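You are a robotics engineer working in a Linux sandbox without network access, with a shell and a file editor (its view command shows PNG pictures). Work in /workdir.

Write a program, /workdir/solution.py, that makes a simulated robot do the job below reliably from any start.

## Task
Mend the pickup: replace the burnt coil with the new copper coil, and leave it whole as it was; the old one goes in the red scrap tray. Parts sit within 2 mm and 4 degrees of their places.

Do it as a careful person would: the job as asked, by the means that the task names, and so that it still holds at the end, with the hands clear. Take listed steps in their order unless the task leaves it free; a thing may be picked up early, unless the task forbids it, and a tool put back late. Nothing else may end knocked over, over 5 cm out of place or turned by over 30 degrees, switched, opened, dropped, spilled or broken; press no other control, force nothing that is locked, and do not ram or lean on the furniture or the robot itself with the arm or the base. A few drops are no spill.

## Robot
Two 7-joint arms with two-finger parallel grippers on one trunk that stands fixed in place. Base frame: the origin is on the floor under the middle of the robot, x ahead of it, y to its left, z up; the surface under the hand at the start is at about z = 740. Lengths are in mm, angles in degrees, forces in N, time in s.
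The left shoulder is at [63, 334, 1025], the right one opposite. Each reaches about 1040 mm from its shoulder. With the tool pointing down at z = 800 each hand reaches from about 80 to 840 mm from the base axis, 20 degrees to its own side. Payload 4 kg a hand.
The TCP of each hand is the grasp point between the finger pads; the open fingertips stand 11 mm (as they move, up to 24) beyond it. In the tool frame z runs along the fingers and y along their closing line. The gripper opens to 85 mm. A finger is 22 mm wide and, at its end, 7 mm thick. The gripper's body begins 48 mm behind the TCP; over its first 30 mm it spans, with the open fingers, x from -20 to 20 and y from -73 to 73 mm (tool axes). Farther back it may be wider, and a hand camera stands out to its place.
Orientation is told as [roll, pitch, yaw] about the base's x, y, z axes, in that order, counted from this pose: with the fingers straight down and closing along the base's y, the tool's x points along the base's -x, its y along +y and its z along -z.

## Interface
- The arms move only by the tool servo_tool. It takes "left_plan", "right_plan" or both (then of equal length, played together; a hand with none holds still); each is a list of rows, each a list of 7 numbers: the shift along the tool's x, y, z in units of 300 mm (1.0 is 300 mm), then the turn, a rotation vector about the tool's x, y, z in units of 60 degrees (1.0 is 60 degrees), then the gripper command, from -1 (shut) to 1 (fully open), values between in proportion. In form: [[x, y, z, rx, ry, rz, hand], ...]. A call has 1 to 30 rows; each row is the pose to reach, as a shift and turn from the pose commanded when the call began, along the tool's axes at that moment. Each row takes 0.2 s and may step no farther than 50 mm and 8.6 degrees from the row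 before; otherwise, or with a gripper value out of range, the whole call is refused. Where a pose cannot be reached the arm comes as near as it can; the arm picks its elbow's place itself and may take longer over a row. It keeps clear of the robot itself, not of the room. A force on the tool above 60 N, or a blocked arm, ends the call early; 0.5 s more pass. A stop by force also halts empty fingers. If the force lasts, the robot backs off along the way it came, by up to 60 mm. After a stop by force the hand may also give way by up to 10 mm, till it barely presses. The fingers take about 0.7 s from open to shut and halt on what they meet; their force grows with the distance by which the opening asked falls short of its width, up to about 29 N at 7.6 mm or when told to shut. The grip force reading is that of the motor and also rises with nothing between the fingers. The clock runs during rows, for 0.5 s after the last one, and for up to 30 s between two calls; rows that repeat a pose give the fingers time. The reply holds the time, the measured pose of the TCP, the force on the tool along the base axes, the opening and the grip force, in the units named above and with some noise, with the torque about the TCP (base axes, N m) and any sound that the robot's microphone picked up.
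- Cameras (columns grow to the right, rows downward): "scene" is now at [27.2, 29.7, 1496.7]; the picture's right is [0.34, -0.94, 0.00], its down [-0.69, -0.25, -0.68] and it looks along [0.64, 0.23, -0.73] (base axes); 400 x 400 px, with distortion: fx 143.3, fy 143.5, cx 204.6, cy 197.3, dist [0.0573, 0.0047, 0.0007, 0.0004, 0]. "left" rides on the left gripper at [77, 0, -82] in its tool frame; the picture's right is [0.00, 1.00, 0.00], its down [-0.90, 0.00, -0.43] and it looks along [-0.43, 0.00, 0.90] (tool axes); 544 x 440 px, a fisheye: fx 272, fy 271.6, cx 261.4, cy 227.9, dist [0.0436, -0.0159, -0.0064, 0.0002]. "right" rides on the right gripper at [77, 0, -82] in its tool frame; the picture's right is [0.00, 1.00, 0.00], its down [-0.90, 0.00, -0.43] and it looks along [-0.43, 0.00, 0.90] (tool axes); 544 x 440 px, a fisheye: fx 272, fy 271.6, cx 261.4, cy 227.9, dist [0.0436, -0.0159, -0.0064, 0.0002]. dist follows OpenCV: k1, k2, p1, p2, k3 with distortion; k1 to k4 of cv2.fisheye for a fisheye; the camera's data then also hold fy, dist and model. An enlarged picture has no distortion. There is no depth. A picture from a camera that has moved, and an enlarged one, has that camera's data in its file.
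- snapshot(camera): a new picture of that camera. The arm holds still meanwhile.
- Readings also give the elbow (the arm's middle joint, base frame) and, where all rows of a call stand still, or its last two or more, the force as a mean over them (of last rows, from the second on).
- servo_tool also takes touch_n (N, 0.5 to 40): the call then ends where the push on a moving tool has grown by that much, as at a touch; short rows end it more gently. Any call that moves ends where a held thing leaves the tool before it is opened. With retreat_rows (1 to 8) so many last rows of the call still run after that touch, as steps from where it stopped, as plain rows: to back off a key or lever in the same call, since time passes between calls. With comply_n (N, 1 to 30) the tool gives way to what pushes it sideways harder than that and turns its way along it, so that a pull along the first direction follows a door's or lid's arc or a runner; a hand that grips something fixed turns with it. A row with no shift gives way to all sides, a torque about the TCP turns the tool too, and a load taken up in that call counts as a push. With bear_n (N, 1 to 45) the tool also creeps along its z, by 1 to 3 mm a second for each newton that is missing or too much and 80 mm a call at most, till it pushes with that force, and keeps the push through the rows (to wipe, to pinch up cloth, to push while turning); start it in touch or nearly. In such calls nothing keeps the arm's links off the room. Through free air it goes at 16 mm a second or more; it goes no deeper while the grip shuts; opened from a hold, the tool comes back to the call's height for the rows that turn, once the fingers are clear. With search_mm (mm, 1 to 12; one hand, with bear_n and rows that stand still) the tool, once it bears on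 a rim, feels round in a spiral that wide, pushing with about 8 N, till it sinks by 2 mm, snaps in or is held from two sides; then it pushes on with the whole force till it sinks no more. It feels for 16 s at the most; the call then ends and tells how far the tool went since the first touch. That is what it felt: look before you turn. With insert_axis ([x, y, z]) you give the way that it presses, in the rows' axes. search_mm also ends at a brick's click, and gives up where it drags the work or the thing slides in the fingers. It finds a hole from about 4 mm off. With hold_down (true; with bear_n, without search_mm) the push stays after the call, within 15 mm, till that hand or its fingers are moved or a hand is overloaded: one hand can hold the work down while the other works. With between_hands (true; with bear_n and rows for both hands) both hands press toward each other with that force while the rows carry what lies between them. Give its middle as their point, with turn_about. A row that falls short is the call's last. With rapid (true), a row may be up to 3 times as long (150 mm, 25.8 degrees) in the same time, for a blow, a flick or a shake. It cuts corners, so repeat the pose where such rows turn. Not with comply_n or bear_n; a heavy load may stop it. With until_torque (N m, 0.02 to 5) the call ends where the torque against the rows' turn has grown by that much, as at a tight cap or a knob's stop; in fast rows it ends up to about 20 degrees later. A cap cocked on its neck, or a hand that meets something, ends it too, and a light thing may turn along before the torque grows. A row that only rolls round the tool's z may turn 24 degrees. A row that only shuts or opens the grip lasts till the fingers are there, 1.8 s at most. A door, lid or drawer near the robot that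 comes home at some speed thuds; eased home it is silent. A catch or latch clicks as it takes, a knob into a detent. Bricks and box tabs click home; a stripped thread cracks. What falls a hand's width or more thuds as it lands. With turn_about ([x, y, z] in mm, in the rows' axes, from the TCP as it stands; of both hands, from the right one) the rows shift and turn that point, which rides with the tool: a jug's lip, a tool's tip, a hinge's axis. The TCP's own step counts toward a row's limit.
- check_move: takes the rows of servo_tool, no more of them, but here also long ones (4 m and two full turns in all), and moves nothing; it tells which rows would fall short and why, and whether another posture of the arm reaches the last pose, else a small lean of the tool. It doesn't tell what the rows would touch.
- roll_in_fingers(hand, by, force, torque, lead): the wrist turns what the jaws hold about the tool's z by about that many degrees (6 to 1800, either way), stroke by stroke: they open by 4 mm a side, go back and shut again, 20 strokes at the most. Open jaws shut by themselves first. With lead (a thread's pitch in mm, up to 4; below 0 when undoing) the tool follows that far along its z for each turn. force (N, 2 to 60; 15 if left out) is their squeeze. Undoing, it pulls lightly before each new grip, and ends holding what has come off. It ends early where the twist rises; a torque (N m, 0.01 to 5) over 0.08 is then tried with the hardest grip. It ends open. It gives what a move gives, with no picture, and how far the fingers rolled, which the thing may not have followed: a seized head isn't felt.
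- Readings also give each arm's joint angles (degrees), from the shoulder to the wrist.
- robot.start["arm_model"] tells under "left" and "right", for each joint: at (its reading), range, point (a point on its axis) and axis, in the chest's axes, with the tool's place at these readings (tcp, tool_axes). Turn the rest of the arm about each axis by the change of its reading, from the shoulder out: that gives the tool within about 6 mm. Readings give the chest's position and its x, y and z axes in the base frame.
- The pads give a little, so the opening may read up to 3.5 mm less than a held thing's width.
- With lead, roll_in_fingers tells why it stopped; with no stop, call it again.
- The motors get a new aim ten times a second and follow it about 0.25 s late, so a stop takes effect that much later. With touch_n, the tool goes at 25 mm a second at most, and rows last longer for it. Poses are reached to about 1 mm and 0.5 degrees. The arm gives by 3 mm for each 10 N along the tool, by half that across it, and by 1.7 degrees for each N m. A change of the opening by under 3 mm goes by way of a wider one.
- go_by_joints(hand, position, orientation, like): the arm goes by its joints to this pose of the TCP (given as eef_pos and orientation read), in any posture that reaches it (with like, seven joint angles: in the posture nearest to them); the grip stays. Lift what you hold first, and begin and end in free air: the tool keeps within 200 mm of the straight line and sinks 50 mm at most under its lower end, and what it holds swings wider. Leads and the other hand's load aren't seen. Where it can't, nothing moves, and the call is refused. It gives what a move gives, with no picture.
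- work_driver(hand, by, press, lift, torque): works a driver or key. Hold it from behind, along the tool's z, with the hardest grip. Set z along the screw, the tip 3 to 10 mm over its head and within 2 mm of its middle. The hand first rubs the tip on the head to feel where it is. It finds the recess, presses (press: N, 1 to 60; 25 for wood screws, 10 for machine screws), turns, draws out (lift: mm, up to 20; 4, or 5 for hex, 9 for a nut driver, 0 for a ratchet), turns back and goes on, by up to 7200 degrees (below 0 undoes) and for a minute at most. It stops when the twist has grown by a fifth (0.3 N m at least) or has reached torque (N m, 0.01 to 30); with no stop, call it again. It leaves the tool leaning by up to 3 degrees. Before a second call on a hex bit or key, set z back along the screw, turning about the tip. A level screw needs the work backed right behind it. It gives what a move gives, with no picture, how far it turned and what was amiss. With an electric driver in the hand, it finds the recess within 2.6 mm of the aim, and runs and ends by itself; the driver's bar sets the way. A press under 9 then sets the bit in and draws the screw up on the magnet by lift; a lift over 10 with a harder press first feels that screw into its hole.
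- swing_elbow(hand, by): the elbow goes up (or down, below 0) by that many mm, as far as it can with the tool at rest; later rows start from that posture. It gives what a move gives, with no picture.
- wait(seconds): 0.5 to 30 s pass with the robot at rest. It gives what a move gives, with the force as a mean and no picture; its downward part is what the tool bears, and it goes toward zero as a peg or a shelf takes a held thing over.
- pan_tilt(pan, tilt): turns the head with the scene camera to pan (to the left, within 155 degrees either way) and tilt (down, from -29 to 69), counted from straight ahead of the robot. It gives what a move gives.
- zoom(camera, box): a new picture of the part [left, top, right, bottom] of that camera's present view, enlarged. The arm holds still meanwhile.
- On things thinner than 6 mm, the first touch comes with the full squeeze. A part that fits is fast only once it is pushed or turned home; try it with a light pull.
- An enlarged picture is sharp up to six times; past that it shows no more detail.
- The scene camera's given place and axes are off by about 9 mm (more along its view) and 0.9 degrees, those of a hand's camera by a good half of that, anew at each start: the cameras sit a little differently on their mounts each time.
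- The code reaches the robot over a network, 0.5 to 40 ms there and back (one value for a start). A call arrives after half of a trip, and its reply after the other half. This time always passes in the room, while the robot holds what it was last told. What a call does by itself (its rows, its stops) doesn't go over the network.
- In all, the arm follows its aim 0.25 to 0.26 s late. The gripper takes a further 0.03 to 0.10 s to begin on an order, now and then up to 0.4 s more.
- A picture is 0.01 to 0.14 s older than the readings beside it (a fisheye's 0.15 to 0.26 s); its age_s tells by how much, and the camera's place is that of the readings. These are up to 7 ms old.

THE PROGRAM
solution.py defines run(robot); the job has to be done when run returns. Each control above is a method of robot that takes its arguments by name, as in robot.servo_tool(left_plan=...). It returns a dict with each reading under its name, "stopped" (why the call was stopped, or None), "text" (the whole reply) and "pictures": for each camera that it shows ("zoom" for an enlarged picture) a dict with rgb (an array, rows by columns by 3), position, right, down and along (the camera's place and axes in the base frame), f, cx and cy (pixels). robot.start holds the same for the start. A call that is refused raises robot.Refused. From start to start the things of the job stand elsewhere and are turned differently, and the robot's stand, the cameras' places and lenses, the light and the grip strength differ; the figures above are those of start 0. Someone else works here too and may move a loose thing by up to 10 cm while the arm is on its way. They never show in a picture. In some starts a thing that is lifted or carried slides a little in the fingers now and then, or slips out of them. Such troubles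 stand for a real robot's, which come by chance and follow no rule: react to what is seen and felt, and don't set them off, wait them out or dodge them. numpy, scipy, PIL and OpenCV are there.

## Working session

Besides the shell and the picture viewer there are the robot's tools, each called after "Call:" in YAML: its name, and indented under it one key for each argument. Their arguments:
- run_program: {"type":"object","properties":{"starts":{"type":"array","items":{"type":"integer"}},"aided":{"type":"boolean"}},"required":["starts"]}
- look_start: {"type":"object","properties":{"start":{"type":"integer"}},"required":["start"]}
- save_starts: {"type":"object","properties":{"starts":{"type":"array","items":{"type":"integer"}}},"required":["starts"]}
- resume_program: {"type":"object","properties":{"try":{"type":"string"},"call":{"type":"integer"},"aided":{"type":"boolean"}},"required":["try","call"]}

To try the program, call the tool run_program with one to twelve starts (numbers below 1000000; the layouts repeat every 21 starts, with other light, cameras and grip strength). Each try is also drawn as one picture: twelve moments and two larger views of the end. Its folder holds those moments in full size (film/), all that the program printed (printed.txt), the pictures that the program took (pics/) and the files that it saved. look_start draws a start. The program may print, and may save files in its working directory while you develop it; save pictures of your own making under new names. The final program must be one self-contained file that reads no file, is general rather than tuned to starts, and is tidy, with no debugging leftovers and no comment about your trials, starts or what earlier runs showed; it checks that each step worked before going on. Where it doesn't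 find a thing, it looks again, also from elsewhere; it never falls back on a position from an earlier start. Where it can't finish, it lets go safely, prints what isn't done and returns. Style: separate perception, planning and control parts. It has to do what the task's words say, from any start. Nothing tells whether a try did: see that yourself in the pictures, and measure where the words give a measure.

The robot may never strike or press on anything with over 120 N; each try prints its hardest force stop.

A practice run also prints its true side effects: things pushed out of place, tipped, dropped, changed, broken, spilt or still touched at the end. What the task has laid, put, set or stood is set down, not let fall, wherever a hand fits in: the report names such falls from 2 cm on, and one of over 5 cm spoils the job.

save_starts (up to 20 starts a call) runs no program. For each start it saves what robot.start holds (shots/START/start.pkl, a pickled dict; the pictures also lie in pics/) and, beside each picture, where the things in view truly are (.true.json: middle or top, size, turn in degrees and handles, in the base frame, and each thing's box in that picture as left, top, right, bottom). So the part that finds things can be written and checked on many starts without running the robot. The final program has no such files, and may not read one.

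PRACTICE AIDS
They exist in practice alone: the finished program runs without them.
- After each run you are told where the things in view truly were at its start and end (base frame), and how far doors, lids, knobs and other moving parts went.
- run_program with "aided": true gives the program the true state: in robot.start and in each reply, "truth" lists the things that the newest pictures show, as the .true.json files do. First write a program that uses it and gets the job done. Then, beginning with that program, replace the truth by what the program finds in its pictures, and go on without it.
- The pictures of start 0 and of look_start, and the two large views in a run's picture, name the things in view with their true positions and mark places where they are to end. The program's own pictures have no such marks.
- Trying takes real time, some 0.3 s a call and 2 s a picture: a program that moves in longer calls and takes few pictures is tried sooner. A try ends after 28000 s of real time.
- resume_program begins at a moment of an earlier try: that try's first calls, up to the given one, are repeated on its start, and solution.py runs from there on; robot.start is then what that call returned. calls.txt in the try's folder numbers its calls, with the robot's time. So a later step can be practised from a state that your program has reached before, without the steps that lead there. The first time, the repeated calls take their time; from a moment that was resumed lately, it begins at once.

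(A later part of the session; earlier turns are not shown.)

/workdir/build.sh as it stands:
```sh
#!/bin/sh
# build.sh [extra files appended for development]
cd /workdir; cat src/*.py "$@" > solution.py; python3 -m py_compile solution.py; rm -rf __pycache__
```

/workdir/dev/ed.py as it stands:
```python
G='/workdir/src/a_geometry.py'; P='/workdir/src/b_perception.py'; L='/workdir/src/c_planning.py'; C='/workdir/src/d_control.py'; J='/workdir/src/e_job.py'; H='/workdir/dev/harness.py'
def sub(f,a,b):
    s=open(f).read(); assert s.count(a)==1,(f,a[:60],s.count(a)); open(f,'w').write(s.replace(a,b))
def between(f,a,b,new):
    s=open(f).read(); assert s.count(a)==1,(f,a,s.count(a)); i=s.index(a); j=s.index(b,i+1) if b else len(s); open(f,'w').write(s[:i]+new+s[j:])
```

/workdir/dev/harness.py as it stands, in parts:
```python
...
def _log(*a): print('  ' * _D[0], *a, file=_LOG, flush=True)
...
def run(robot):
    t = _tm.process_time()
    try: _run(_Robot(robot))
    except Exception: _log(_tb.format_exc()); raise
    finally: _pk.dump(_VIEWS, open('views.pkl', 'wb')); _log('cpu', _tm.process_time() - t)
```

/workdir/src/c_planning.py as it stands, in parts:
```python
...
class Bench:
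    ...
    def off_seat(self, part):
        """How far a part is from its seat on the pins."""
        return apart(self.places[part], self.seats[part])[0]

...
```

Call:
run_program:
  starts: [1,4,9,10,11,12,13,14,15,16,17,18]
  aided: true

```text
start 1: the program crashed; ended at 65 s after 29 calls; force stops 0; side effects: pr cover is still touched; picture: runs/011_start1/film.png
truly, at the start (base frame, mm): copper coil middle [732.0, 530.0, 747.0], turned 17.0 degrees; pickup cover middle [655.0, 300.0, 780.0], turned -90.0 degrees; scrap top [752.0, 290.0, 744.0], turned 79.0 degrees; steel rule middle [470.0, 690.0, 940.0], turned 8.0 degrees; beaker of water middle [310.0, 720.0, 995.0], turned 0.0 degrees; masking tape middle [530.0, 780.0, 952.0], turned 0.0 degrees; open-ended spanner middle [165.0, 671.0, 941.0], turned 5.0 degrees; tremolo spring middle [428.0, 805.0, 944.0], turned 75.0 degrees; tremolo spring middle [410.0, 820.0, 944.0], turned 60.0 degrees; brass thumb nut middle [560.0, 61.0, 745.0], turned -90.0 degrees; brass thumb nut middle [560.0, 18.0, 745.0], turned -90.0 degrees; brass thumb nut middle [560.0, 104.0, 745.0], turned -90.0 degrees; brass thumb nut middle [560.0, -25.0, 745.0], turned -90.0 degrees; glass cleaning dish middle [320.0, 830.0, 958.0], turned 0.0 degrees; spacer middle [625.0, 61.0, 745.0], turned -90.0 degrees; spacer middle [625.0, 18.0, 745.0], turned -90.0 degrees
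truly, at the end (base frame, mm): copper coil middle [732.0, 530.0, 747.0], turned 17.0 degrees; pickup cover middle [554.0, 300.0, 781.0], turned -90.0 degrees; burnt coil middle [655.0, 300.0, 777.0], turned -90.0 degrees; scrap top [752.0, 290.0, 744.0], turned 79.0 degrees; brass thumb nut middle [560.0, 104.0, 745.0], turned -90.0 degrees; red scrap tray middle [752.0, 290.0, 751.0], turned 79.0 degrees; spacer middle [625.0, 104.0, 745.0], turned -90.0 degrees; brass thumb nut middle [560.0, 61.0, 745.0], turned -90.0 degrees; brass thumb nut middle [560.0, 18.0, 745.0], turned -90.0 degrees; pedal shell middle [735.0, 36.0, 760.0], turned -93.0 degrees; brass thumb nut middle [560.0, -25.0, 745.0], turned -90.0 degrees; pickup leaflet middle [932.0, 357.0, 873.0], turned -91.0 degrees; pedal base middle [590.0, -150.0, 768.0], turned -90.0 degrees
Traceback (most recent call last):
  File "solution.py", line 1273, in run
    try: _run(_Robot(robot))
         ~~~~^^^^^^^^^^^^^^^
  File "solution.py", line 1199, in run
    step()
    ~~~~^^
  File "solution.py", line 1254, in g
    try: r = f(*a, **k)
             ~^^^^^^^^^
  File "solution.py", line 1151, in remove_cover
    self.put_by()
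    ~~~~~~~~~~~^^
  File "solution.py", line 1254, in g
    try: r = f(*a, **k)
             ~^^^^^^^^^
  File "solution.py", line 1063, in put_by
    if part is not self.held and self.bench.off_seat(part) > 6:
                                 ~~~~~~~~~~~~~~~~~~~^^^^^^
  File "solution.py", line 637, in off_seat
    return apart(self.places[part], self.seats[part])[0]
                                    ~~~~~~~~~~^^^^^^
KeyError: <<run_path>.Part object at 0x7f45bd573100>

start 4: the program crashed; ended at 65 s after 29 calls; force stops 0; side effects: pr cover is still touched; picture: runs/011_start4/film.png
truly, at the start (base frame, mm): copper coil middle [721.0, 306.0, 747.0], turned -141.0 degrees; pickup cover middle [655.0, 300.0, 780.0], turned -90.0 degrees; scrap top [563.0, 479.0, 744.0], turned 148.0 degrees; steel rule middle [470.0, 690.0, 940.0], turned 8.0 degrees; beaker of water middle [310.0, 720.0, 995.0], turned 0.0 degrees; masking tape middle [530.0, 780.0, 952.0], turned 0.0 degrees; open-ended spanner middle [165.0, 671.0, 941.0], turned 5.0 degrees; tremolo spring middle [428.0, 805.0, 944.0], turned 75.0 degrees; brass thumb nut middle [560.0, 18.0, 745.0], turned -90.0 degrees; brass thumb nut middle [560.0, -25.0, 745.0], turned -90.0 degrees; brass thumb nut middle [560.0, 61.0, 745.0], turned -90.0 degrees; tremolo spring middle [410.0, 820.0, 944.0], turned 60.0 degrees; red scrap tray middle [563.0, 479.0, 751.0], turned 148.0 degrees; brass thumb nut middle [560.0, 104.0, 745.0], turned -90.0 degrees; glass cleaning dish middle [320.0, 830.0, 958.0], turned 0.0 degrees; spacer middle [625.0, 18.0, 745.0], turned -90.0 degrees
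truly, at the end (base frame, mm): copper coil middle [721.0, 306.0, 747.0], turned -141.0 degrees; pickup cover middle [554.0, 300.0, 782.0], turned -90.0 degrees; burnt coil middle [655.0, 300.0, 777.0], turned -90.0 degrees; scrap top [563.0, 479.0, 744.0], turned 148.0 degrees; red scrap tray middle [563.0, 479.0, 751.0], turned 148.0 degrees; brass thumb nut middle [560.0, 104.0, 745.0], turned -90.0 degrees; brass thumb nut middle [560.0, 61.0, 745.0], turned -90.0 degrees; brass thumb nut middle [560.0, 18.0, 745.0], turned -90.0 degrees; pedal shell middle [735.0, 36.0, 760.0], turned -93.0 degrees; brass thumb nut middle [560.0, -25.0, 745.0], turned -90.0 degrees; pickup leaflet middle [910.0, 421.0, 873.0], turned -93.0 degrees; pedal base middle [590.0, -150.0, 768.0], turned -90.0 degrees
Traceback (most recent call last):
  File "solution.py", line 1273, in run
    try: _run(_Robot(robot))
         ~~~~^^^^^^^^^^^^^^^
  File "solution.py", line 1199, in run
    step()
    ~~~~^^
  File "solution.py", line 1254, in g
    try: r = f(*a, **k)
             ~^^^^^^^^^
  File "solution.py", line 1151, in remove_cover
    self.put_by()
    ~~~~~~~~~~~^^
  File "solution.py", line 1254, in g
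    try: r = f(*a, **k)
             ~^^^^^^^^^
  File "solution.py", line 1063, in put_by
    if part is not self.held and self.bench.off_seat(part) > 6:
                                 ~~~~~~~~~~~~~~~~~~~^^^^^^
  File "solution.py", line 637, in off_seat
    return apart(self.places[part], self.seats[part])[0]
                                    ~~~~~~~~~~^^^^^^
KeyError: <<run_path>.Part object at 0x7fe7e355f100>

start 9: the program crashed; ended at 63 s after 29 calls; force stops 0; side effects: pr cover is still touched; picture: runs/011_start9/film.png
truly, at the start (base frame, mm): copper coil middle [572.0, 248.0, 747.0], turned 139.0 degrees; pickup cover middle [705.0, 250.0, 780.0], turned -90.0 degrees; scrap top [718.0, 403.0, 744.0], turned -168.0 degrees; beaker of water middle [360.0, 670.0, 995.0], turned 0.0 degrees; steel rule middle [520.0, 640.0, 940.0], turned 8.0 degrees; brass thumb nut middle [610.0, -32.0, 745.0], turned -90.0 degrees; brass thumb nut middle [610.0, 11.0, 745.0], turned -90.0 degrees; brass thumb nut middle [610.0, -75.0, 745.0], turned -90.0 degrees; brass thumb nut middle [610.0, 54.0, 745.0], turned -90.0 degrees; open-ended spanner middle [215.0, 621.0, 941.0], turned 5.0 degrees; spacer middle [675.0, -32.0, 745.0], turned -90.0 degrees; spacer middle [675.0, 11.0, 745.0], turned -90.0 degrees; spacer middle [675.0, -75.0, 745.0], turned -90.0 degrees; spacer middle [675.0, 54.0, 745.0], turned -90.0 degrees; pedal base middle [640.0, -200.0, 768.0], turned -90.0 degrees; tremolo spring middle [478.0, 755.0, 944.0], turned 75.0 degrees
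truly, at the end (base frame, mm): copper coil middle [572.0, 248.0, 747.0], turned 139.0 degrees; pickup cover middle [586.0, 356.0, 781.0], turned -90.0 degrees; burnt coil middle [705.0, 250.0, 777.0], turned -90.0 degrees; scrap top [718.0, 403.0, 744.0], turned -168.0 degrees; red scrap tray middle [718.0, 403.0, 751.0], turned -168.0 degrees; brass thumb nut middle [610.0, 54.0, 745.0], turned -90.0 degrees; steel rule middle [520.0, 640.0, 940.0], turned 8.0 degrees; brass thumb nut middle [610.0, 11.0, 745.0], turned -90.0 degrees; pickup leaflet middle [957.0, 375.0, 873.0], turned -97.0 degrees; brass thumb nut middle [610.0, -32.0, 745.0], turned -90.0 degrees; masking tape middle [580.0, 730.0, 952.0], turned 0.0 degrees; pedal base middle [640.0, -200.0, 768.0], turned -90.0 degrees; pedal shell middle [785.0, -14.0, 760.0], turned -93.0 degrees; brass thumb nut middle [610.0, -75.0, 745.0], turned -90.0 degrees
Traceback (most recent call last):
  File "solution.py", line 1273, in run
    try: _run(_Robot(robot))
         ~~~~^^^^^^^^^^^^^^^
  File "solution.py", line 1199, in run
    step()
    ~~~~^^
  File "solution.py", line 1254, in g
    try: r = f(*a, **k)
             ~^^^^^^^^^
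  File "solution.py", line 1151, in remove_cover
    self.put_by()
    ~~~~~~~~~~~^^
  File "solution.py", line 1254, in g
    try: r = f(*a, **k)
             ~^^^^^^^^^
  File "solution.py", line 1063, in put_by
    if part is not self.held and self.bench.off_seat(part) > 6:
                                 ~~~~~~~~~~~~~~~~~~~^^^^^^
  File "solution.py", line 637, in off_seat
    return apart(self.places[part], self.seats[part])[0]
                                    ~~~~~~~~~~^^^^^^
KeyError: <<run_path>.Part object at 0x7f81ac9fb100>

start 10: the program crashed; ended at 66 s after 29 calls; force stops 0; side effects: pr cover is still touched; picture: runs/011_start10/film.png
truly, at the start (base frame, mm): copper coil middle [579.0, 312.0, 747.0], turned 174.0 degrees; pickup cover middle [655.0, 300.0, 780.0], turned -90.0 degrees; scrap top [726.0, 349.0, 744.0], turned -92.0 degrees; steel rule middle [470.0, 690.0, 940.0], turned 8.0 degrees; beaker of water middle [310.0, 720.0, 995.0], turned 0.0 degrees; masking tape middle [530.0, 780.0, 952.0], turned 0.0 degrees; tremolo spring middle [428.0, 805.0, 944.0], turned 75.0 degrees; tremolo spring middle [410.0, 820.0, 944.0], turned 60.0 degrees; glass cleaning dish middle [320.0, 830.0, 958.0], turned 0.0 degrees; spare potentiometer middle [512.0, 890.0, 955.0], turned 0.0 degrees; open-ended spanner middle [165.0, 671.0, 941.0], turned 5.0 degrees; sanding block middle [430.0, 910.0, 955.0], turned 30.0 degrees; brass thumb nut middle [560.0, -25.0, 745.0], turned -90.0 degrees; spare potentiometer middle [551.0, 922.0, 955.0], turned 70.0 degrees; brass thumb nut middle [560.0, 18.0, 745.0], turned -90.0 degrees; brass thumb nut middle [560.0, 61.0, 745.0], turned -90.0 degrees
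truly, at the end (base frame, mm): copper coil middle [579.0, 312.0, 747.0], turned 174.0 degrees; pickup cover middle [593.0, 428.0, 782.0], turned -90.0 degrees; burnt coil middle [655.0, 300.0, 777.0], turned -90.0 degrees; scrap top [726.0, 349.0, 744.0], turned -92.0 degrees; red scrap tray middle [726.0, 349.0, 751.0], turned -92.0 degrees; pickup leaflet middle [906.0, 411.0, 873.0], turned -90.0 degrees; steel rule middle [470.0, 690.0, 940.0], turned 8.0 degrees; brass thumb nut middle [560.0, 104.0, 745.0], turned -90.0 degrees; brass thumb nut middle [560.0, 61.0, 745.0], turned -90.0 degrees; masking tape middle [530.0, 780.0, 952.0], turned 0.0 degrees; brass thumb nut middle [560.0, 18.0, 745.0], turned -90.0 degrees; pedal shell middle [735.0, 36.0, 760.0], turned -93.0 degrees; pedal base middle [590.0, -150.0, 768.0], turned -90.0 degrees; beaker of water middle [310.0, 720.0, 995.0], turned 0.0 degrees
Traceback (most recent call last):
  File "solution.py", line 1273, in run
    try: _run(_Robot(robot))
         ~~~~^^^^^^^^^^^^^^^
  File "solution.py", line 1199, in run
    step()
    ~~~~^^
  File "solution.py", line 1254, in g
    try: r = f(*a, **k)
             ~^^^^^^^^^
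  File "solution.py", line 1151, in remove_cover
    self.put_by()
    ~~~~~~~~~~~^^
  File "solution.py", line 1254, in g
    try: r = f(*a, **k)
             ~^^^^^^^^^
  File "solution.py", line 1063, in put_by
    if part is not self.held and self.bench.off_seat(part) > 6:
                                 ~~~~~~~~~~~~~~~~~~~^^^^^^
  File "solution.py", line 637, in off_seat
    return apart(self.places[part], self.seats[part])[0]
                                    ~~~~~~~~~~^^^^^^
KeyError: <<run_path>.Part object at 0x7f8850813100>

start 11: the program crashed; ended at 64 s after 29 calls; force stops 0; side effects: pr cover is still touched; picture: runs/011_start11/film.png
truly, at the start (base frame, mm): copper coil middle [677.0, 249.0, 747.0], turned -33.0 degrees; pickup cover middle [755.0, 250.0, 780.0], turned -90.0 degrees; scrap top [672.0, 439.0, 744.0], turned -24.0 degrees; steel rule middle [570.0, 640.0, 940.0], turned 8.0 degrees; beaker of water middle [410.0, 670.0, 995.0], turned 0.0 degrees; open-ended spanner middle [265.0, 621.0, 941.0], turned 5.0 degrees; tremolo spring middle [528.0, 755.0, 944.0], turned 75.0 degrees; red scrap tray middle [672.0, 439.0, 751.0], turned -24.0 degrees; masking tape middle [630.0, 730.0, 952.0], turned 0.0 degrees; tremolo spring middle [510.0, 770.0, 944.0], turned 60.0 degrees; glass cleaning dish middle [420.0, 780.0, 958.0], turned 0.0 degrees; brass thumb nut middle [660.0, -32.0, 745.0], turned -90.0 degrees; brass thumb nut middle [660.0, 11.0, 745.0], turned -90.0 degrees; brass thumb nut middle [660.0, -75.0, 745.0], turned -90.0 degrees; brass thumb nut middle [660.0, 54.0, 745.0], turned -90.0 degrees
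truly, at the end (base frame, mm): copper coil middle [677.0, 249.0, 747.0], turned -33.0 degrees; pickup cover middle [641.0, 164.0, 782.0], turned -90.0 degrees; burnt coil middle [755.0, 250.0, 777.0], turned -90.0 degrees; scrap top [672.0, 439.0, 744.0], turned -24.0 degrees; brass thumb nut middle [660.0, 54.0, 745.0], turned -90.0 degrees; spacer middle [725.0, 54.0, 745.0], turned -90.0 degrees; brass thumb nut middle [660.0, 11.0, 745.0], turned -90.0 degrees; spacer middle [725.0, 11.0, 745.0], turned -90.0 degrees; brass thumb nut middle [660.0, -32.0, 745.0], turned -90.0 degrees; spacer middle [725.0, -32.0, 745.0], turned -90.0 degrees; brass thumb nut middle [660.0, -75.0, 745.0], turned -90.0 degrees; pedal shell middle [835.0, -14.0, 760.0], turned -93.0 degrees; red scrap tray middle [672.0, 439.0, 751.0], turned -24.0 degrees; pickup leaflet middle [935.0, 349.0, 873.0], turned -92.0 degrees; pedal base middle [690.0, -200.0, 768.0], turned -90.0 degrees; circuit board middle [835.0, -200.0, 761.0], turned -86.0 degrees
Traceback (most recent call last):
  File "solution.py", line 1273, in run
    try: _run(_Robot(robot))
         ~~~~^^^^^^^^^^^^^^^
  File "solution.py", line 1199, in run
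    step()
    ~~~~^^
  File "solution.py", line 1254, in g
    try: r = f(*a, **k)
             ~^^^^^^^^^
  File "solution.py", line 1151, in remove_cover
    self.put_by()
    ~~~~~~~~~~~^^
  File "solution.py", line 1254, in g
    try: r = f(*a, **k)
             ~^^^^^^^^^
  File "solution.py", line 1063, in put_by
    if part is not self.held and self.bench.off_seat(part) > 6:
                                 ~~~~~~~~~~~~~~~~~~~^^^^^^
  File "solution.py", line 637, in off_seat
    return apart(self.places[part], self.seats[part])[0]
                                    ~~~~~~~~~~^^^^^^
KeyError: <<run_path>.Part object at 0x7f6ed4d5f100>

start 12: the program crashed; ended at 52 s after 28 calls; force stops 0; side effects: pr cover is still touched; picture: runs/011_start12/film.png
truly, at the start (base frame, mm): copper coil middle [661.0, 126.0, 747.0], turned -175.0 degrees; pickup cover middle [705.0, 250.0, 780.0], turned -90.0 degrees; scrap top [748.0, 358.0, 744.0], turned 149.0 degrees; steel rule middle [520.0, 640.0, 940.0], turned 8.0 degrees; beaker of water middle [360.0, 670.0, 995.0], turned 0.0 degrees; open-ended spanner middle [215.0, 621.0, 941.0], turned 5.0 degrees; masking tape middle [580.0, 730.0, 952.0], turned 0.0 degrees; tremolo spring middle [478.0, 755.0, 944.0], turned 75.0 degrees; tremolo spring middle [460.0, 770.0, 944.0], turned 60.0 degrees; glass cleaning dish middle [370.0, 780.0, 958.0], turned 0.0 degrees; red scrap tray middle [748.0, 358.0, 751.0], turned 149.0 degrees
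truly, at the end (base frame, mm): copper coil middle [661.0, 126.0, 747.0], turned -175.0 degrees; pickup cover middle [601.0, 251.0, 782.0], turned -90.0 degrees; burnt coil middle [705.0, 250.0, 777.0], turned -90.0 degrees; scrap top [748.0, 358.0, 744.0], turned 149.0 degrees; red scrap tray middle [748.0, 358.0, 751.0], turned 149.0 degrees; brass thumb nut middle [610.0, 54.0, 745.0], turned -90.0 degrees; spacer middle [675.0, 54.0, 745.0], turned -90.0 degrees; brass thumb nut middle [610.0, 11.0, 745.0], turned -90.0 degrees; brass thumb nut middle [610.0, -32.0, 745.0], turned -90.0 degrees; pedal shell middle [785.0, -14.0, 760.0], turned -93.0 degrees; brass thumb nut middle [610.0, -75.0, 745.0], turned -90.0 degrees; pickup leaflet middle [977.0, 322.0, 873.0], turned -87.0 degrees; steel rule middle [520.0, 640.0, 940.0], turned 8.0 degrees
Traceback (most recent call last):
  File "solution.py", line 1273, in run
    try: _run(_Robot(robot))
         ~~~~^^^^^^^^^^^^^^^
  File "solution.py", line 1199, in run
    step()
    ~~~~^^
  File "solution.py", line 1254, in g
    try: r = f(*a, **k)
             ~^^^^^^^^^
  File "solution.py", line 1151, in remove_cover
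    self.put_by()
    ~~~~~~~~~~~^^
  File "solution.py", line 1254, in g
    try: r = f(*a, **k)
             ~^^^^^^^^^
  File "solution.py", line 1063, in put_by
    if part is not self.held and self.bench.off_seat(part) > 6:
                                 ~~~~~~~~~~~~~~~~~~~^^^^^^
  File "solution.py", line 637, in off_seat
    return apart(self.places[part], self.seats[part])[0]
                                    ~~~~~~~~~~^^^^^^
KeyError: <<run_path>.Part object at 0x7f5bd2c17100>

start 13: the program crashed; ended at 64 s after 29 calls; force stops 0; side effects: pr cover is still touched; picture: runs/011_start13/film.png
truly, at the start (base frame, mm): copper coil middle [494.0, 388.0, 747.0], turned -14.0 degrees; pickup cover middle [705.0, 250.0, 780.0], turned -90.0 degrees; scrap top [782.0, 319.0, 744.0], turned -85.0 degrees; steel rule middle [520.0, 640.0, 940.0], turned 8.0 degrees; beaker of water middle [360.0, 670.0, 995.0], turned 0.0 degrees; open-ended spanner middle [215.0, 621.0, 941.0], turned 5.0 degrees; masking tape middle [580.0, 730.0, 952.0], turned 0.0 degrees; brass thumb nut middle [610.0, 11.0, 745.0], turned -90.0 degrees; brass thumb nut middle [610.0, -32.0, 745.0], turned -90.0 degrees; tremolo spring middle [478.0, 755.0, 944.0], turned 75.0 degrees; brass thumb nut middle [610.0, 54.0, 745.0], turned -90.0 degrees; brass thumb nut middle [610.0, -75.0, 745.0], turned -90.0 degrees; tremolo spring middle [460.0, 770.0, 944.0], turned 60.0 degrees; spacer middle [675.0, 11.0, 745.0], turned -90.0 degrees; spacer middle [675.0, -32.0, 745.0], turned -90.0 degrees; spacer middle [675.0, 54.0, 745.0], turned -90.0 degrees
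truly, at the end (base frame, mm): copper coil middle [494.0, 388.0, 747.0], turned -14.0 degrees; pickup cover middle [604.0, 253.0, 783.0], turned -90.0 degrees; burnt coil middle [705.0, 250.0, 777.0], turned -90.0 degrees; scrap top [782.0, 319.0, 744.0], turned -85.0 degrees; red scrap tray middle [782.0, 319.0, 751.0], turned -85.0 degrees; brass thumb nut middle [610.0, 54.0, 745.0], turned -90.0 degrees; brass thumb nut middle [610.0, 11.0, 745.0], turned -90.0 degrees; brass thumb nut middle [610.0, -32.0, 745.0], turned -90.0 degrees; pedal shell middle [785.0, -14.0, 760.0], turned -93.0 degrees; brass thumb nut middle [610.0, -75.0, 745.0], turned -90.0 degrees; pickup leaflet middle [958.0, 307.0, 873.0], turned -92.0 degrees; pedal base middle [640.0, -200.0, 768.0], turned -90.0 degrees; steel rule middle [520.0, 640.0, 940.0], turned 8.0 degrees
Traceback (most recent call last):
  File "solution.py", line 1273, in run
    try: _run(_Robot(robot))
         ~~~~^^^^^^^^^^^^^^^
  File "solution.py", line 1199, in run
    step()
    ~~~~^^
  File "solution.py", line 1254, in g
    try: r = f(*a, **k)
             ~^^^^^^^^^
  File "solution.py", line 1151, in remove_cover
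    self.put_by()
    ~~~~~~~~~~~^^
  File "solution.py", line 1254, in g
    try: r = f(*a, **k)
             ~^^^^^^^^^
  File "solution.py", line 1063, in put_by
    if part is not self.held and self.bench.off_seat(part) > 6:
                                 ~~~~~~~~~~~~~~~~~~~^^^^^^
  File "solution.py", line 637, in off_seat
    return apart(self.places[part], self.seats[part])[0]
                                    ~~~~~~~~~~^^^^^^
KeyError: <<run_path>.Part object at 0x7f8586d63100>

start 14: the program crashed; ended at 64 s after 29 calls; force stops 0; side effects: pr cover is still touched; picture: runs/011_start14/film.png
truly, at the start (base frame, mm): copper coil middle [682.0, 473.0, 747.0], turned -73.0 degrees; pickup cover middle [655.0, 300.0, 780.0], turned -90.0 degrees; scrap top [746.0, 335.0, 744.0], turned -70.0 degrees; steel rule middle [470.0, 690.0, 940.0], turned 8.0 degrees; beaker of water middle [310.0, 720.0, 995.0], turned 0.0 degrees; masking tape middle [530.0, 780.0, 952.0], turned 0.0 degrees; tremolo spring middle [428.0, 805.0, 944.0], turned 75.0 degrees; tremolo spring middle [410.0, 820.0, 944.0], turned 60.0 degrees; glass cleaning dish middle [320.0, 830.0, 958.0], turned 0.0 degrees; open-ended spanner middle [165.0, 671.0, 941.0], turned 5.0 degrees; spare potentiometer middle [512.0, 890.0, 955.0], turned 0.0 degrees; brass thumb nut middle [560.0, 18.0, 745.0], turned -90.0 degrees; brass thumb nut middle [560.0, -25.0, 745.0], turned -90.0 degrees; brass thumb nut middle [560.0, 61.0, 745.0], turned -90.0 degrees; brass thumb nut middle [560.0, 104.0, 745.0], turned -90.0 degrees; sanding block middle [430.0, 910.0, 955.0], turned 30.0 degrees
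truly, at the end (base frame, mm): copper coil middle [682.0, 473.0, 747.0], turned -73.0 degrees; pickup cover middle [554.0, 300.0, 782.0], turned -90.0 degrees; burnt coil middle [655.0, 300.0, 777.0], turned -90.0 degrees; scrap top [746.0, 335.0, 744.0], turned -70.0 degrees; red scrap tray middle [746.0, 335.0, 751.0], turned -70.0 degrees; brass thumb nut middle [560.0, 104.0, 745.0], turned -90.0 degrees; spacer middle [625.0, 104.0, 745.0], turned -90.0 degrees; brass thumb nut middle [560.0, 61.0, 745.0], turned -90.0 degrees; brass thumb nut middle [560.0, 18.0, 745.0], turned -90.0 degrees; pedal shell middle [735.0, 36.0, 760.0], turned -93.0 degrees; brass thumb nut middle [560.0, -25.0, 745.0], turned -90.0 degrees; pickup leaflet middle [921.0, 365.0, 873.0], turned -90.0 degrees; pedal base middle [590.0, -150.0, 768.0], turned -90.0 degrees
Traceback (most recent call last):
  File "solution.py", line 1273, in run
    try: _run(_Robot(robot))
         ~~~~^^^^^^^^^^^^^^^
  File "solution.py", line 1199, in run
    step()
    ~~~~^^
  File "solution.py", line 1254, in g
    try: r = f(*a, **k)
             ~^^^^^^^^^
  File "solution.py", line 1151, in remove_cover
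    self.put_by()
    ~~~~~~~~~~~^^
  File "solution.py", line 1254, in g
    try: r = f(*a, **k)
             ~^^^^^^^^^
  File "solution.py", line 1063, in put_by
    if part is not self.held and self.bench.off_seat(part) > 6:
                                 ~~~~~~~~~~~~~~~~~~~^^^^^^
  File "solution.py", line 637, in off_seat
    return apart(self.places[part], self.seats[part])[0]
                                    ~~~~~~~~~~^^^^^^
KeyError: <<run_path>.Part object at 0x7f6e89d8b100>

start 15: the program crashed; ended at 67 s after 29 calls; force stops 0; side effects: pr cover is still touched; picture: runs/011_start15/film.png
truly, at the start (base frame, mm): copper coil middle [597.0, 361.0, 747.0], turned -98.0 degrees; pickup cover middle [655.0, 300.0, 780.0], turned -90.0 degrees; scrap top [715.0, 450.0, 744.0], turned -90.0 degrees; steel rule middle [470.0, 690.0, 940.0], turned 8.0 degrees; beaker of water middle [310.0, 720.0, 995.0], turned 0.0 degrees; masking tape middle [530.0, 780.0, 952.0], turned 0.0 degrees; tremolo spring middle [428.0, 805.0, 944.0], turned 75.0 degrees; tremolo spring middle [410.0, 820.0, 944.0], turned 60.0 degrees; glass cleaning dish middle [320.0, 830.0, 958.0], turned 0.0 degrees; open-ended spanner middle [165.0, 671.0, 941.0], turned 5.0 degrees; spare potentiometer middle [512.0, 890.0, 955.0], turned 0.0 degrees; sanding block middle [430.0, 910.0, 955.0], turned 30.0 degrees; spare potentiometer middle [551.0, 922.0, 955.0], turned 70.0 degrees; brass thumb nut middle [560.0, 61.0, 745.0], turned -90.0 degrees; brass thumb nut middle [560.0, 18.0, 745.0], turned -90.0 degrees; brass thumb nut middle [560.0, 104.0, 745.0], turned -90.0 degrees
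truly, at the end (base frame, mm): copper coil middle [597.0, 361.0, 747.0], turned -98.0 degrees; pickup cover middle [553.0, 253.0, 781.0], turned -90.0 degrees; burnt coil middle [655.0, 300.0, 777.0], turned -90.0 degrees; scrap top [715.0, 450.0, 744.0], turned -90.0 degrees; brass thumb nut middle [560.0, 104.0, 745.0], turned -90.0 degrees; spacer middle [625.0, 104.0, 745.0], turned -90.0 degrees; brass thumb nut middle [560.0, 61.0, 745.0], turned -90.0 degrees; spacer middle [625.0, 61.0, 745.0], turned -90.0 degrees; brass thumb nut middle [560.0, 18.0, 745.0], turned -90.0 degrees; red scrap tray middle [715.0, 450.0, 751.0], turned -90.0 degrees; brass thumb nut middle [560.0, -25.0, 745.0], turned -90.0 degrees; pedal shell middle [735.0, 36.0, 760.0], turned -93.0 degrees; pedal base middle [590.0, -150.0, 768.0], turned -90.0 degrees; pickup leaflet middle [916.0, 471.0, 873.0], turned -87.0 degrees; circuit board middle [735.0, -150.0, 761.0], turned -86.0 degrees
Traceback (most recent call last):
  File "solution.py", line 1273, in run
    try: _run(_Robot(robot))
         ~~~~^^^^^^^^^^^^^^^
  File "solution.py", line 1199, in run
    step()
    ~~~~^^
  File "solution.py", line 1254, in g
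    try: r = f(*a, **k)
             ~^^^^^^^^^
  File "solution.py", line 1151, in remove_cover
    self.put_by()
    ~~~~~~~~~~~^^
  File "solution.py", line 1254, in g
    try: r = f(*a, **k)
             ~^^^^^^^^^
  File "solution.py", line 1063, in put_by
    if part is not self.held and self.bench.off_seat(part) > 6:
                                 ~~~~~~~~~~~~~~~~~~~^^^^^^
  File "solution.py", line 637, in off_seat
    return apart(self.places[part], self.seats[part])[0]
                                    ~~~~~~~~~~^^^^^^
KeyError: <<run_path>.Part object at 0x7fefb21ff100>

start 16: the program crashed; ended at 66 s after 30 calls; force stops 0; side effects: pr cover is still touched; picture: runs/011_start16/film.png
truly, at the start (base frame, mm): copper coil middle [545.0, 303.0, 747.0], turned -93.0 degrees; pickup cover middle [655.0, 300.0, 780.0], turned -90.0 degrees; scrap top [715.0, 450.0, 744.0], turned -90.0 degrees; steel rule middle [470.0, 690.0, 940.0], turned 8.0 degrees; masking tape middle [530.0, 780.0, 952.0], turned 0.0 degrees; beaker of water middle [310.0, 720.0, 995.0], turned 0.0 degrees; tremolo spring middle [428.0, 805.0, 944.0], turned 75.0 degrees; tremolo spring middle [410.0, 820.0, 944.0], turned 60.0 degrees; brass thumb nut middle [560.0, 61.0, 745.0], turned -90.0 degrees; brass thumb nut middle [560.0, 18.0, 745.0], turned -90.0 degrees; brass thumb nut middle [560.0, 104.0, 745.0], turned -90.0 degrees; brass thumb nut middle [560.0, -25.0, 745.0], turned -90.0 degrees; glass cleaning dish middle [320.0, 830.0, 958.0], turned 0.0 degrees; spare potentiometer middle [512.0, 890.0, 955.0], turned 0.0 degrees; red scrap tray middle [715.0, 450.0, 751.0], turned -90.0 degrees; spacer middle [625.0, 61.0, 745.0],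 turned -90.0 degrees
truly, at the end (base frame, mm): copper coil middle [545.0, 303.0, 747.0], turned -93.0 degrees; pickup cover middle [594.0, 438.0, 782.0], turned -90.0 degrees; burnt coil middle [654.0, 300.0, 777.0], turned -90.0 degrees; scrap top [715.0, 450.0, 744.0], turned -90.0 degrees; red scrap tray middle [715.0, 450.0, 751.0], turned -90.0 degrees; pickup leaflet middle [879.0, 408.0, 873.0], turned -90.0 degrees; steel rule middle [470.0, 690.0, 940.0], turned 8.0 degrees; brass thumb nut middle [560.0, 104.0, 745.0], turned -90.0 degrees; masking tape middle [530.0, 780.0, 952.0], turned 0.0 degrees; brass thumb nut middle [560.0, 61.0, 745.0], turned -90.0 degrees; pedal base middle [590.0, -150.0, 768.0], turned -90.0 degrees; brass thumb nut middle [560.0, 18.0, 745.0], turned -90.0 degrees; pedal shell middle [735.0, 36.0, 760.0], turned -93.0 degrees; beaker of water middle [310.0, 720.0, 995.0], turned 0.0 degrees
Traceback (most recent call last):
  File "solution.py", line 1273, in run
    try: _run(_Robot(robot))
         ~~~~^^^^^^^^^^^^^^^
  File "solution.py", line 1199, in run
    step()
    ~~~~^^
  File "solution.py", line 1254, in g
    try: r = f(*a, **k)
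             ~^^^^^^^^^
  File "solution.py", line 1151, in remove_cover
    self.put_by()
    ~~~~~~~~~~~^^
  File "solution.py", line 1254, in g
    try: r = f(*a, **k)
             ~^^^^^^^^^
  File "solution.py", line 1063, in put_by
    if part is not self.held and self.bench.off_seat(part) > 6:
                                 ~~~~~~~~~~~~~~~~~~~^^^^^^
  File "solution.py", line 637, in off_seat
    return apart(self.places[part], self.seats[part])[0]
                                    ~~~~~~~~~~^^^^^^
KeyError: <<run_path>.Part object at 0x7effb458b100>

start 17: the program crashed; ended at 67 s after 31 calls; force stops 0; side effects: pr cover is still touched; picture: runs/011_start17/film.png
truly, at the start (base frame, mm): copper coil middle [568.0, 208.0, 747.0], turned 118.0 degrees; pickup cover middle [705.0, 250.0, 780.0], turned -90.0 degrees; scrap top [681.0, 468.0, 744.0], turned 2.0 degrees; steel rule middle [520.0, 640.0, 940.0], turned 8.0 degrees; beaker of water middle [360.0, 670.0, 995.0], turned 0.0 degrees; open-ended spanner middle [215.0, 621.0, 941.0], turned 5.0 degrees; tremolo spring middle [478.0, 755.0, 944.0], turned 75.0 degrees; masking tape middle [580.0, 730.0, 952.0], turned 0.0 degrees; brass thumb nut middle [610.0, 11.0, 745.0], turned -90.0 degrees; brass thumb nut middle [610.0, -32.0, 745.0], turned -90.0 degrees; brass thumb nut middle [610.0, 54.0, 745.0], turned -90.0 degrees; tremolo spring middle [460.0, 770.0, 944.0], turned 60.0 degrees; brass thumb nut middle [610.0, -75.0, 745.0], turned -90.0 degrees; glass cleaning dish middle [370.0, 780.0, 958.0], turned 0.0 degrees; spacer middle [675.0, 11.0, 745.0], turned -90.0 degrees; spacer middle [675.0, -32.0, 745.0], turned -90.0 degrees
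truly, at the end (base frame, mm): copper coil middle [568.0, 208.0, 747.0], turned 118.0 degrees; pickup cover middle [610.0, 315.0, 780.0], turned -90.0 degrees; burnt coil middle [705.0, 250.0, 777.0], turned -90.0 degrees; scrap top [681.0, 468.0, 744.0], turned 2.0 degrees; red scrap tray middle [681.0, 468.0, 751.0], turned 2.0 degrees; brass thumb nut middle [610.0, 54.0, 745.0], turned -90.0 degrees; brass thumb nut middle [610.0, 11.0, 745.0], turned -90.0 degrees; pickup leaflet middle [934.0, 350.0, 873.0], turned -88.0 degrees; brass thumb nut middle [610.0, -32.0, 745.0], turned -90.0 degrees; steel rule middle [520.0, 640.0, 940.0], turned 8.0 degrees; pedal shell middle [785.0, -14.0, 760.0], turned -93.0 degrees; brass thumb nut middle [610.0, -75.0, 745.0], turned -90.0 degrees; pedal base middle [640.0, -200.0, 768.0], turned -90.0 degrees; masking tape middle [580.0, 730.0, 952.0], turned 0.0 degrees
Traceback (most recent call last):
  File "solution.py", line 1273, in run
    try: _run(_Robot(robot))
         ~~~~^^^^^^^^^^^^^^^
  File "solution.py", line 1199, in run
    step()
    ~~~~^^
  File "solution.py", line 1254, in g
    try: r = f(*a, **k)
             ~^^^^^^^^^
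  File "solution.py", line 1151, in remove_cover
    self.put_by()
    ~~~~~~~~~~~^^
  File "solution.py", line 1254, in g
    try: r = f(*a, **k)
             ~^^^^^^^^^
  File "solution.py", line 1063, in put_by
    if part is not self.held and self.bench.off_seat(part) > 6:
                                 ~~~~~~~~~~~~~~~~~~~^^^^^^
  File "solution.py", line 637, in off_seat
    return apart(self.places[part], self.seats[part])[0]
                                    ~~~~~~~~~~^^^^^^
KeyError: <<run_path>.Part object at 0x7f2306f73100>

start 18: the program crashed; ended at 67 s after 29 calls; force stops 0; side effects: pr cover is still touched; picture: runs/011_start18/film.png
truly, at the start (base frame, mm): copper coil middle [604.0, 288.0, 747.0], turned 89.0 degrees; pickup cover middle [655.0, 300.0, 780.0], turned -90.0 degrees; scrap top [715.0, 450.0, 744.0], turned -90.0 degrees; steel rule middle [470.0, 690.0, 940.0], turned 8.0 degrees; masking tape middle [530.0, 780.0, 952.0], turned 0.0 degrees; beaker of water middle [310.0, 720.0, 995.0], turned 0.0 degrees; tremolo spring middle [428.0, 805.0, 944.0], turned 75.0 degrees; tremolo spring middle [410.0, 820.0, 944.0], turned 60.0 degrees; red scrap tray middle [715.0, 450.0, 751.0], turned -90.0 degrees; brass thumb nut middle [560.0, 18.0, 745.0], turned -90.0 degrees; brass thumb nut middle [560.0, 61.0, 745.0], turned -90.0 degrees; brass thumb nut middle [560.0, -25.0, 745.0], turned -90.0 degrees; spare potentiometer middle [512.0, 890.0, 955.0], turned 0.0 degrees; brass thumb nut middle [560.0, 104.0, 745.0], turned -90.0 degrees; glass cleaning dish middle [320.0, 830.0, 958.0], turned 0.0 degrees; spare potentiometer middle [551.0, 922.0, 955.0], turned 70.0 degrees
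truly, at the end (base frame, mm): copper coil middle [604.0, 288.0, 747.0], turned 89.0 degrees; pickup cover middle [514.0, 301.0, 783.0], turned -90.0 degrees; burnt coil middle [655.0, 300.0, 777.0], turned -90.0 degrees; scrap top [715.0, 450.0, 744.0], turned -90.0 degrees; brass thumb nut middle [560.0, 104.0, 745.0], turned -90.0 degrees; spacer middle [625.0, 104.0, 745.0], turned -90.0 degrees; brass thumb nut middle [560.0, 61.0, 745.0], turned -90.0 degrees; red scrap tray middle [715.0, 450.0, 751.0], turned -90.0 degrees; brass thumb nut middle [560.0, 18.0, 745.0], turned -90.0 degrees; brass thumb nut middle [560.0, -25.0, 745.0], turned -90.0 degrees; pedal shell middle [735.0, 36.0, 760.0], turned -93.0 degrees; pickup leaflet middle [926.0, 308.0, 873.0], turned -88.0 degrees; pedal base middle [590.0, -150.0, 768.0], turned -90.0 degrees
Traceback (most recent call last):
  File "solution.py", line 1273, in run
    try: _run(_Robot(robot))
         ~~~~^^^^^^^^^^^^^^^
  File "solution.py", line 1199, in run
    step()
    ~~~~^^
  File "solution.py", line 1254, in g
    try: r = f(*a, **k)
             ~^^^^^^^^^
  File "solution.py", line 1151, in remove_cover
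    self.put_by()
    ~~~~~~~~~~~^^
  File "solution.py", line 1254, in g
    try: r = f(*a, **k)
             ~^^^^^^^^^
  File "solution.py", line 1063, in put_by
    if part is not self.held and self.bench.off_seat(part) > 6:
                                 ~~~~~~~~~~~~~~~~~~~^^^^^^
  File "solution.py", line 637, in off_seat
    return apart(self.places[part], self.seats[part])[0]
                                    ~~~~~~~~~~^^^^^^
KeyError: <<run_path>.Part object at 0x7fe64d5fb100>
```

```bash
cd /workdir && python3 - <<'EOF'
exec(open('dev/ed.py').read())
sub(J,'if part is not self.held and self.bench.off_seat(part) > 6:','if part is not self.held:')
sub(H,"except Exception: _log(_tb.format_exc()); raise","except Exception as e: _log(_tb.format_exc()); print('CRASH', repr(e))")
EOF
./build.sh dev/harness.py
```

```text
(no output)
```

Call:
run_program:
  starts: [18]
  aided: true

```text
start 18: the program ran to its end; ended at 212 s after 119 calls; force stops 0; side effects: none; picture: runs/012_start18/film.png
truly, at the start (base frame, mm): copper coil middle [604.0, 288.0, 747.0], turned 89.0 degrees; pickup cover middle [655.0, 300.0, 780.0], turned -90.0 degrees; scrap top [715.0, 450.0, 744.0], turned -90.0 degrees; steel rule middle [470.0, 690.0, 940.0], turned 8.0 degrees; masking tape middle [530.0, 780.0, 952.0], turned 0.0 degrees; beaker of water middle [310.0, 720.0, 995.0], turned 0.0 degrees; tremolo spring middle [428.0, 805.0, 944.0], turned 75.0 degrees; tremolo spring middle [410.0, 820.0, 944.0], turned 60.0 degrees; red scrap tray middle [715.0, 450.0, 751.0], turned -90.0 degrees; brass thumb nut middle [560.0, 18.0, 745.0], turned -90.0 degrees; brass thumb nut middle [560.0, 61.0, 745.0], turned -90.0 degrees; brass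 thumb nut middle [560.0, -25.0, 745.0], turned -90.0 degrees; spare potentiometer middle [512.0, 890.0, 955.0], turned 0.0 degrees; brass thumb nut middle [560.0, 104.0, 745.0], turned -90.0 degrees; glass cleaning dish middle [320.0, 830.0, 958.0], turned 0.0 degrees; spare potentiometer middle [551.0, 922.0, 955.0], turned 70.0 degrees
truly, at the end (base frame, mm): copper coil middle [655.0, 300.0, 777.0], turned -90.0 degrees; pickup cover middle [655.0, 300.0, 780.0], turned -90.0 degrees; burnt coil middle [714.0, 450.0, 751.0], turned 89.0 degrees; scrap top [715.0, 450.0, 744.0], turned -90.0 degrees; red scrap tray middle [715.0, 450.0, 751.0], turned -90.0 degrees; spacer middle [625.0, 104.0, 745.0], turned -90.0 degrees; brass thumb nut middle [560.0, 104.0, 745.0], turned -90.0 degrees; spacer middle [625.0, 61.0, 745.0], turned -90.0 degrees; brass thumb nut middle [560.0, 61.0, 745.0], turned -90.0 degrees; pickup leaflet middle [926.0, 308.0, 873.0], turned -88.0 degrees; spacer middle [625.0, 18.0, 745.0], turned -90.0 degrees; brass thumb nut middle [560.0, 18.0, 745.0], turned -90.0 degrees; pedal shell middle [735.0, 36.0, 760.0], turned -93.0 degrees; spacer middle [625.0, -25.0, 745.0], turned -90.0 degrees; brass thumb nut middle [560.0, -25.0, 745.0], turned -90.0 degrees; pedal base middle [590.0, -150.0, 768.0], turned -90.0 degrees
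the copper coil slipped from the fingers
Done
```

```bash
cd /workdir && grep -B19 -A14 MISHAP runs/012_start18/log.txt | cut -c1-200
```

```text
     #56 servo 5  t 114.1 [603.4, 279.0, 794.9] [-0.1, 0.0, 89.4] F [0.1, 0.3, 0.0] w 44.5
     #57 zoom view 18
     < confirm_part copper coil [603.6 287.7 754.1 | 0.0 0.0 89.7] o1.00 h1.00 0.1s
   > grip copper coil
     < grasp copper coil [602.1 287.7 768.2 | 0.0 0.0 89.7] open 36 gap 1.9 cost 8.2 1.5s
     #58 servo 5  t 117.5 [603.4, 279.0, 794.9] [-0.1, 0.0, 89.4] F [-0.4, -0.3, 0.4] w 36.5
     #59 servo 6 {'touch_n': 6} t 119.2 [602.0, 287.5, 784.1] [-0.1, 0.0, 89.4] F [0.7, 0.0, 0.7] w 36.5
     #60 servo 13 {'touch_n': 5} t 122.3 [601.8, 287.1, 768.5] [-0.1, 0.0, 89.9] F [0.9, -0.1, 0.2] w 36.5
     #61 servo 5  t 124.1 [601.9, 287.1, 768.7] [-0.1, 0.0, 89.9] F [0.5, -0.5, 0.6] w 30.0
           truth copper coil [602.0, 288.0, 747.0] 90.0 0
   > lift
     #62 servo 11  t 126.8 [601.3, 287.4, 789.5] [-0.1, 0.0, 89.9] F [-0.1, -0.1, -1.6] w 30.0
           truth copper coil [601.0, 288.0, 768.0] 90.0 0
     #63 zoom view 19
     < find_in_fingers copper coil [601.2 287.8 775.1 | -0.0 0.0 90.3] o0.97 h0.99 0.0s
       in hand [0.4 0.1 -14.4 | 0.1 0.0 0.4]
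   > seat
     #64 servo 20  t 128.8 [611.5, 291.0, 826.5] [0.3, 0.0, 121.4] F [-0.1, 0.1, 0.2] w 0.0 stopped in row 7 (left hand): the held thing left the tool; the commanded pose is now the measured one
           truth copper coil [591.0, 287.0, 747.0] 135.0 0
     MISHAP the copper coil slipped from the fingers
 > recover
   #65 servo 3  t 130.0 [611.4, 291.2, 847.4] [0.3, 0.0, 121.5] F [-0.1, 0.2, 0.3] w 0.0
 > fit_new_coil
   > approach copper coil
     < grasp copper coil [611.2 291.3 823.2 | 0.4 0.0 121.8] open 44 gap 17.5 cost 0.6 0.0s
     #66 servo 3  t 131.1 [611.2, 291.3, 848.1] [0.3, 0.0, 121.4] F [0.1, 0.3, -0.2] w 0.0
     #67 servo 5  t 133.1 [611.2, 291.2, 848.2] [0.3, 0.0, 121.4] F [0.3, 0.2, -0.3] w 44.1
     #68 zoom view 20
     < confirm_part copper coil None 0.1s
     > search copper coil
       #69 snapshot view 21
       < find_part copper coil [591.5 286.3 754.2 | 0.0 0.0 134.8] o1.00 h1.00 0.1s
     < grasp copper coil [591.5 286.3 765.3 | 0.0 0.0 134.8] open 44 gap 3.9 cost 0.4 0.0s
     #70 servo 6  t 135.2 [590.6, 286.1, 792.2] [0.0, -0.2, 135.1] F [0.0, 0.1, 0.9] w 44.1
```

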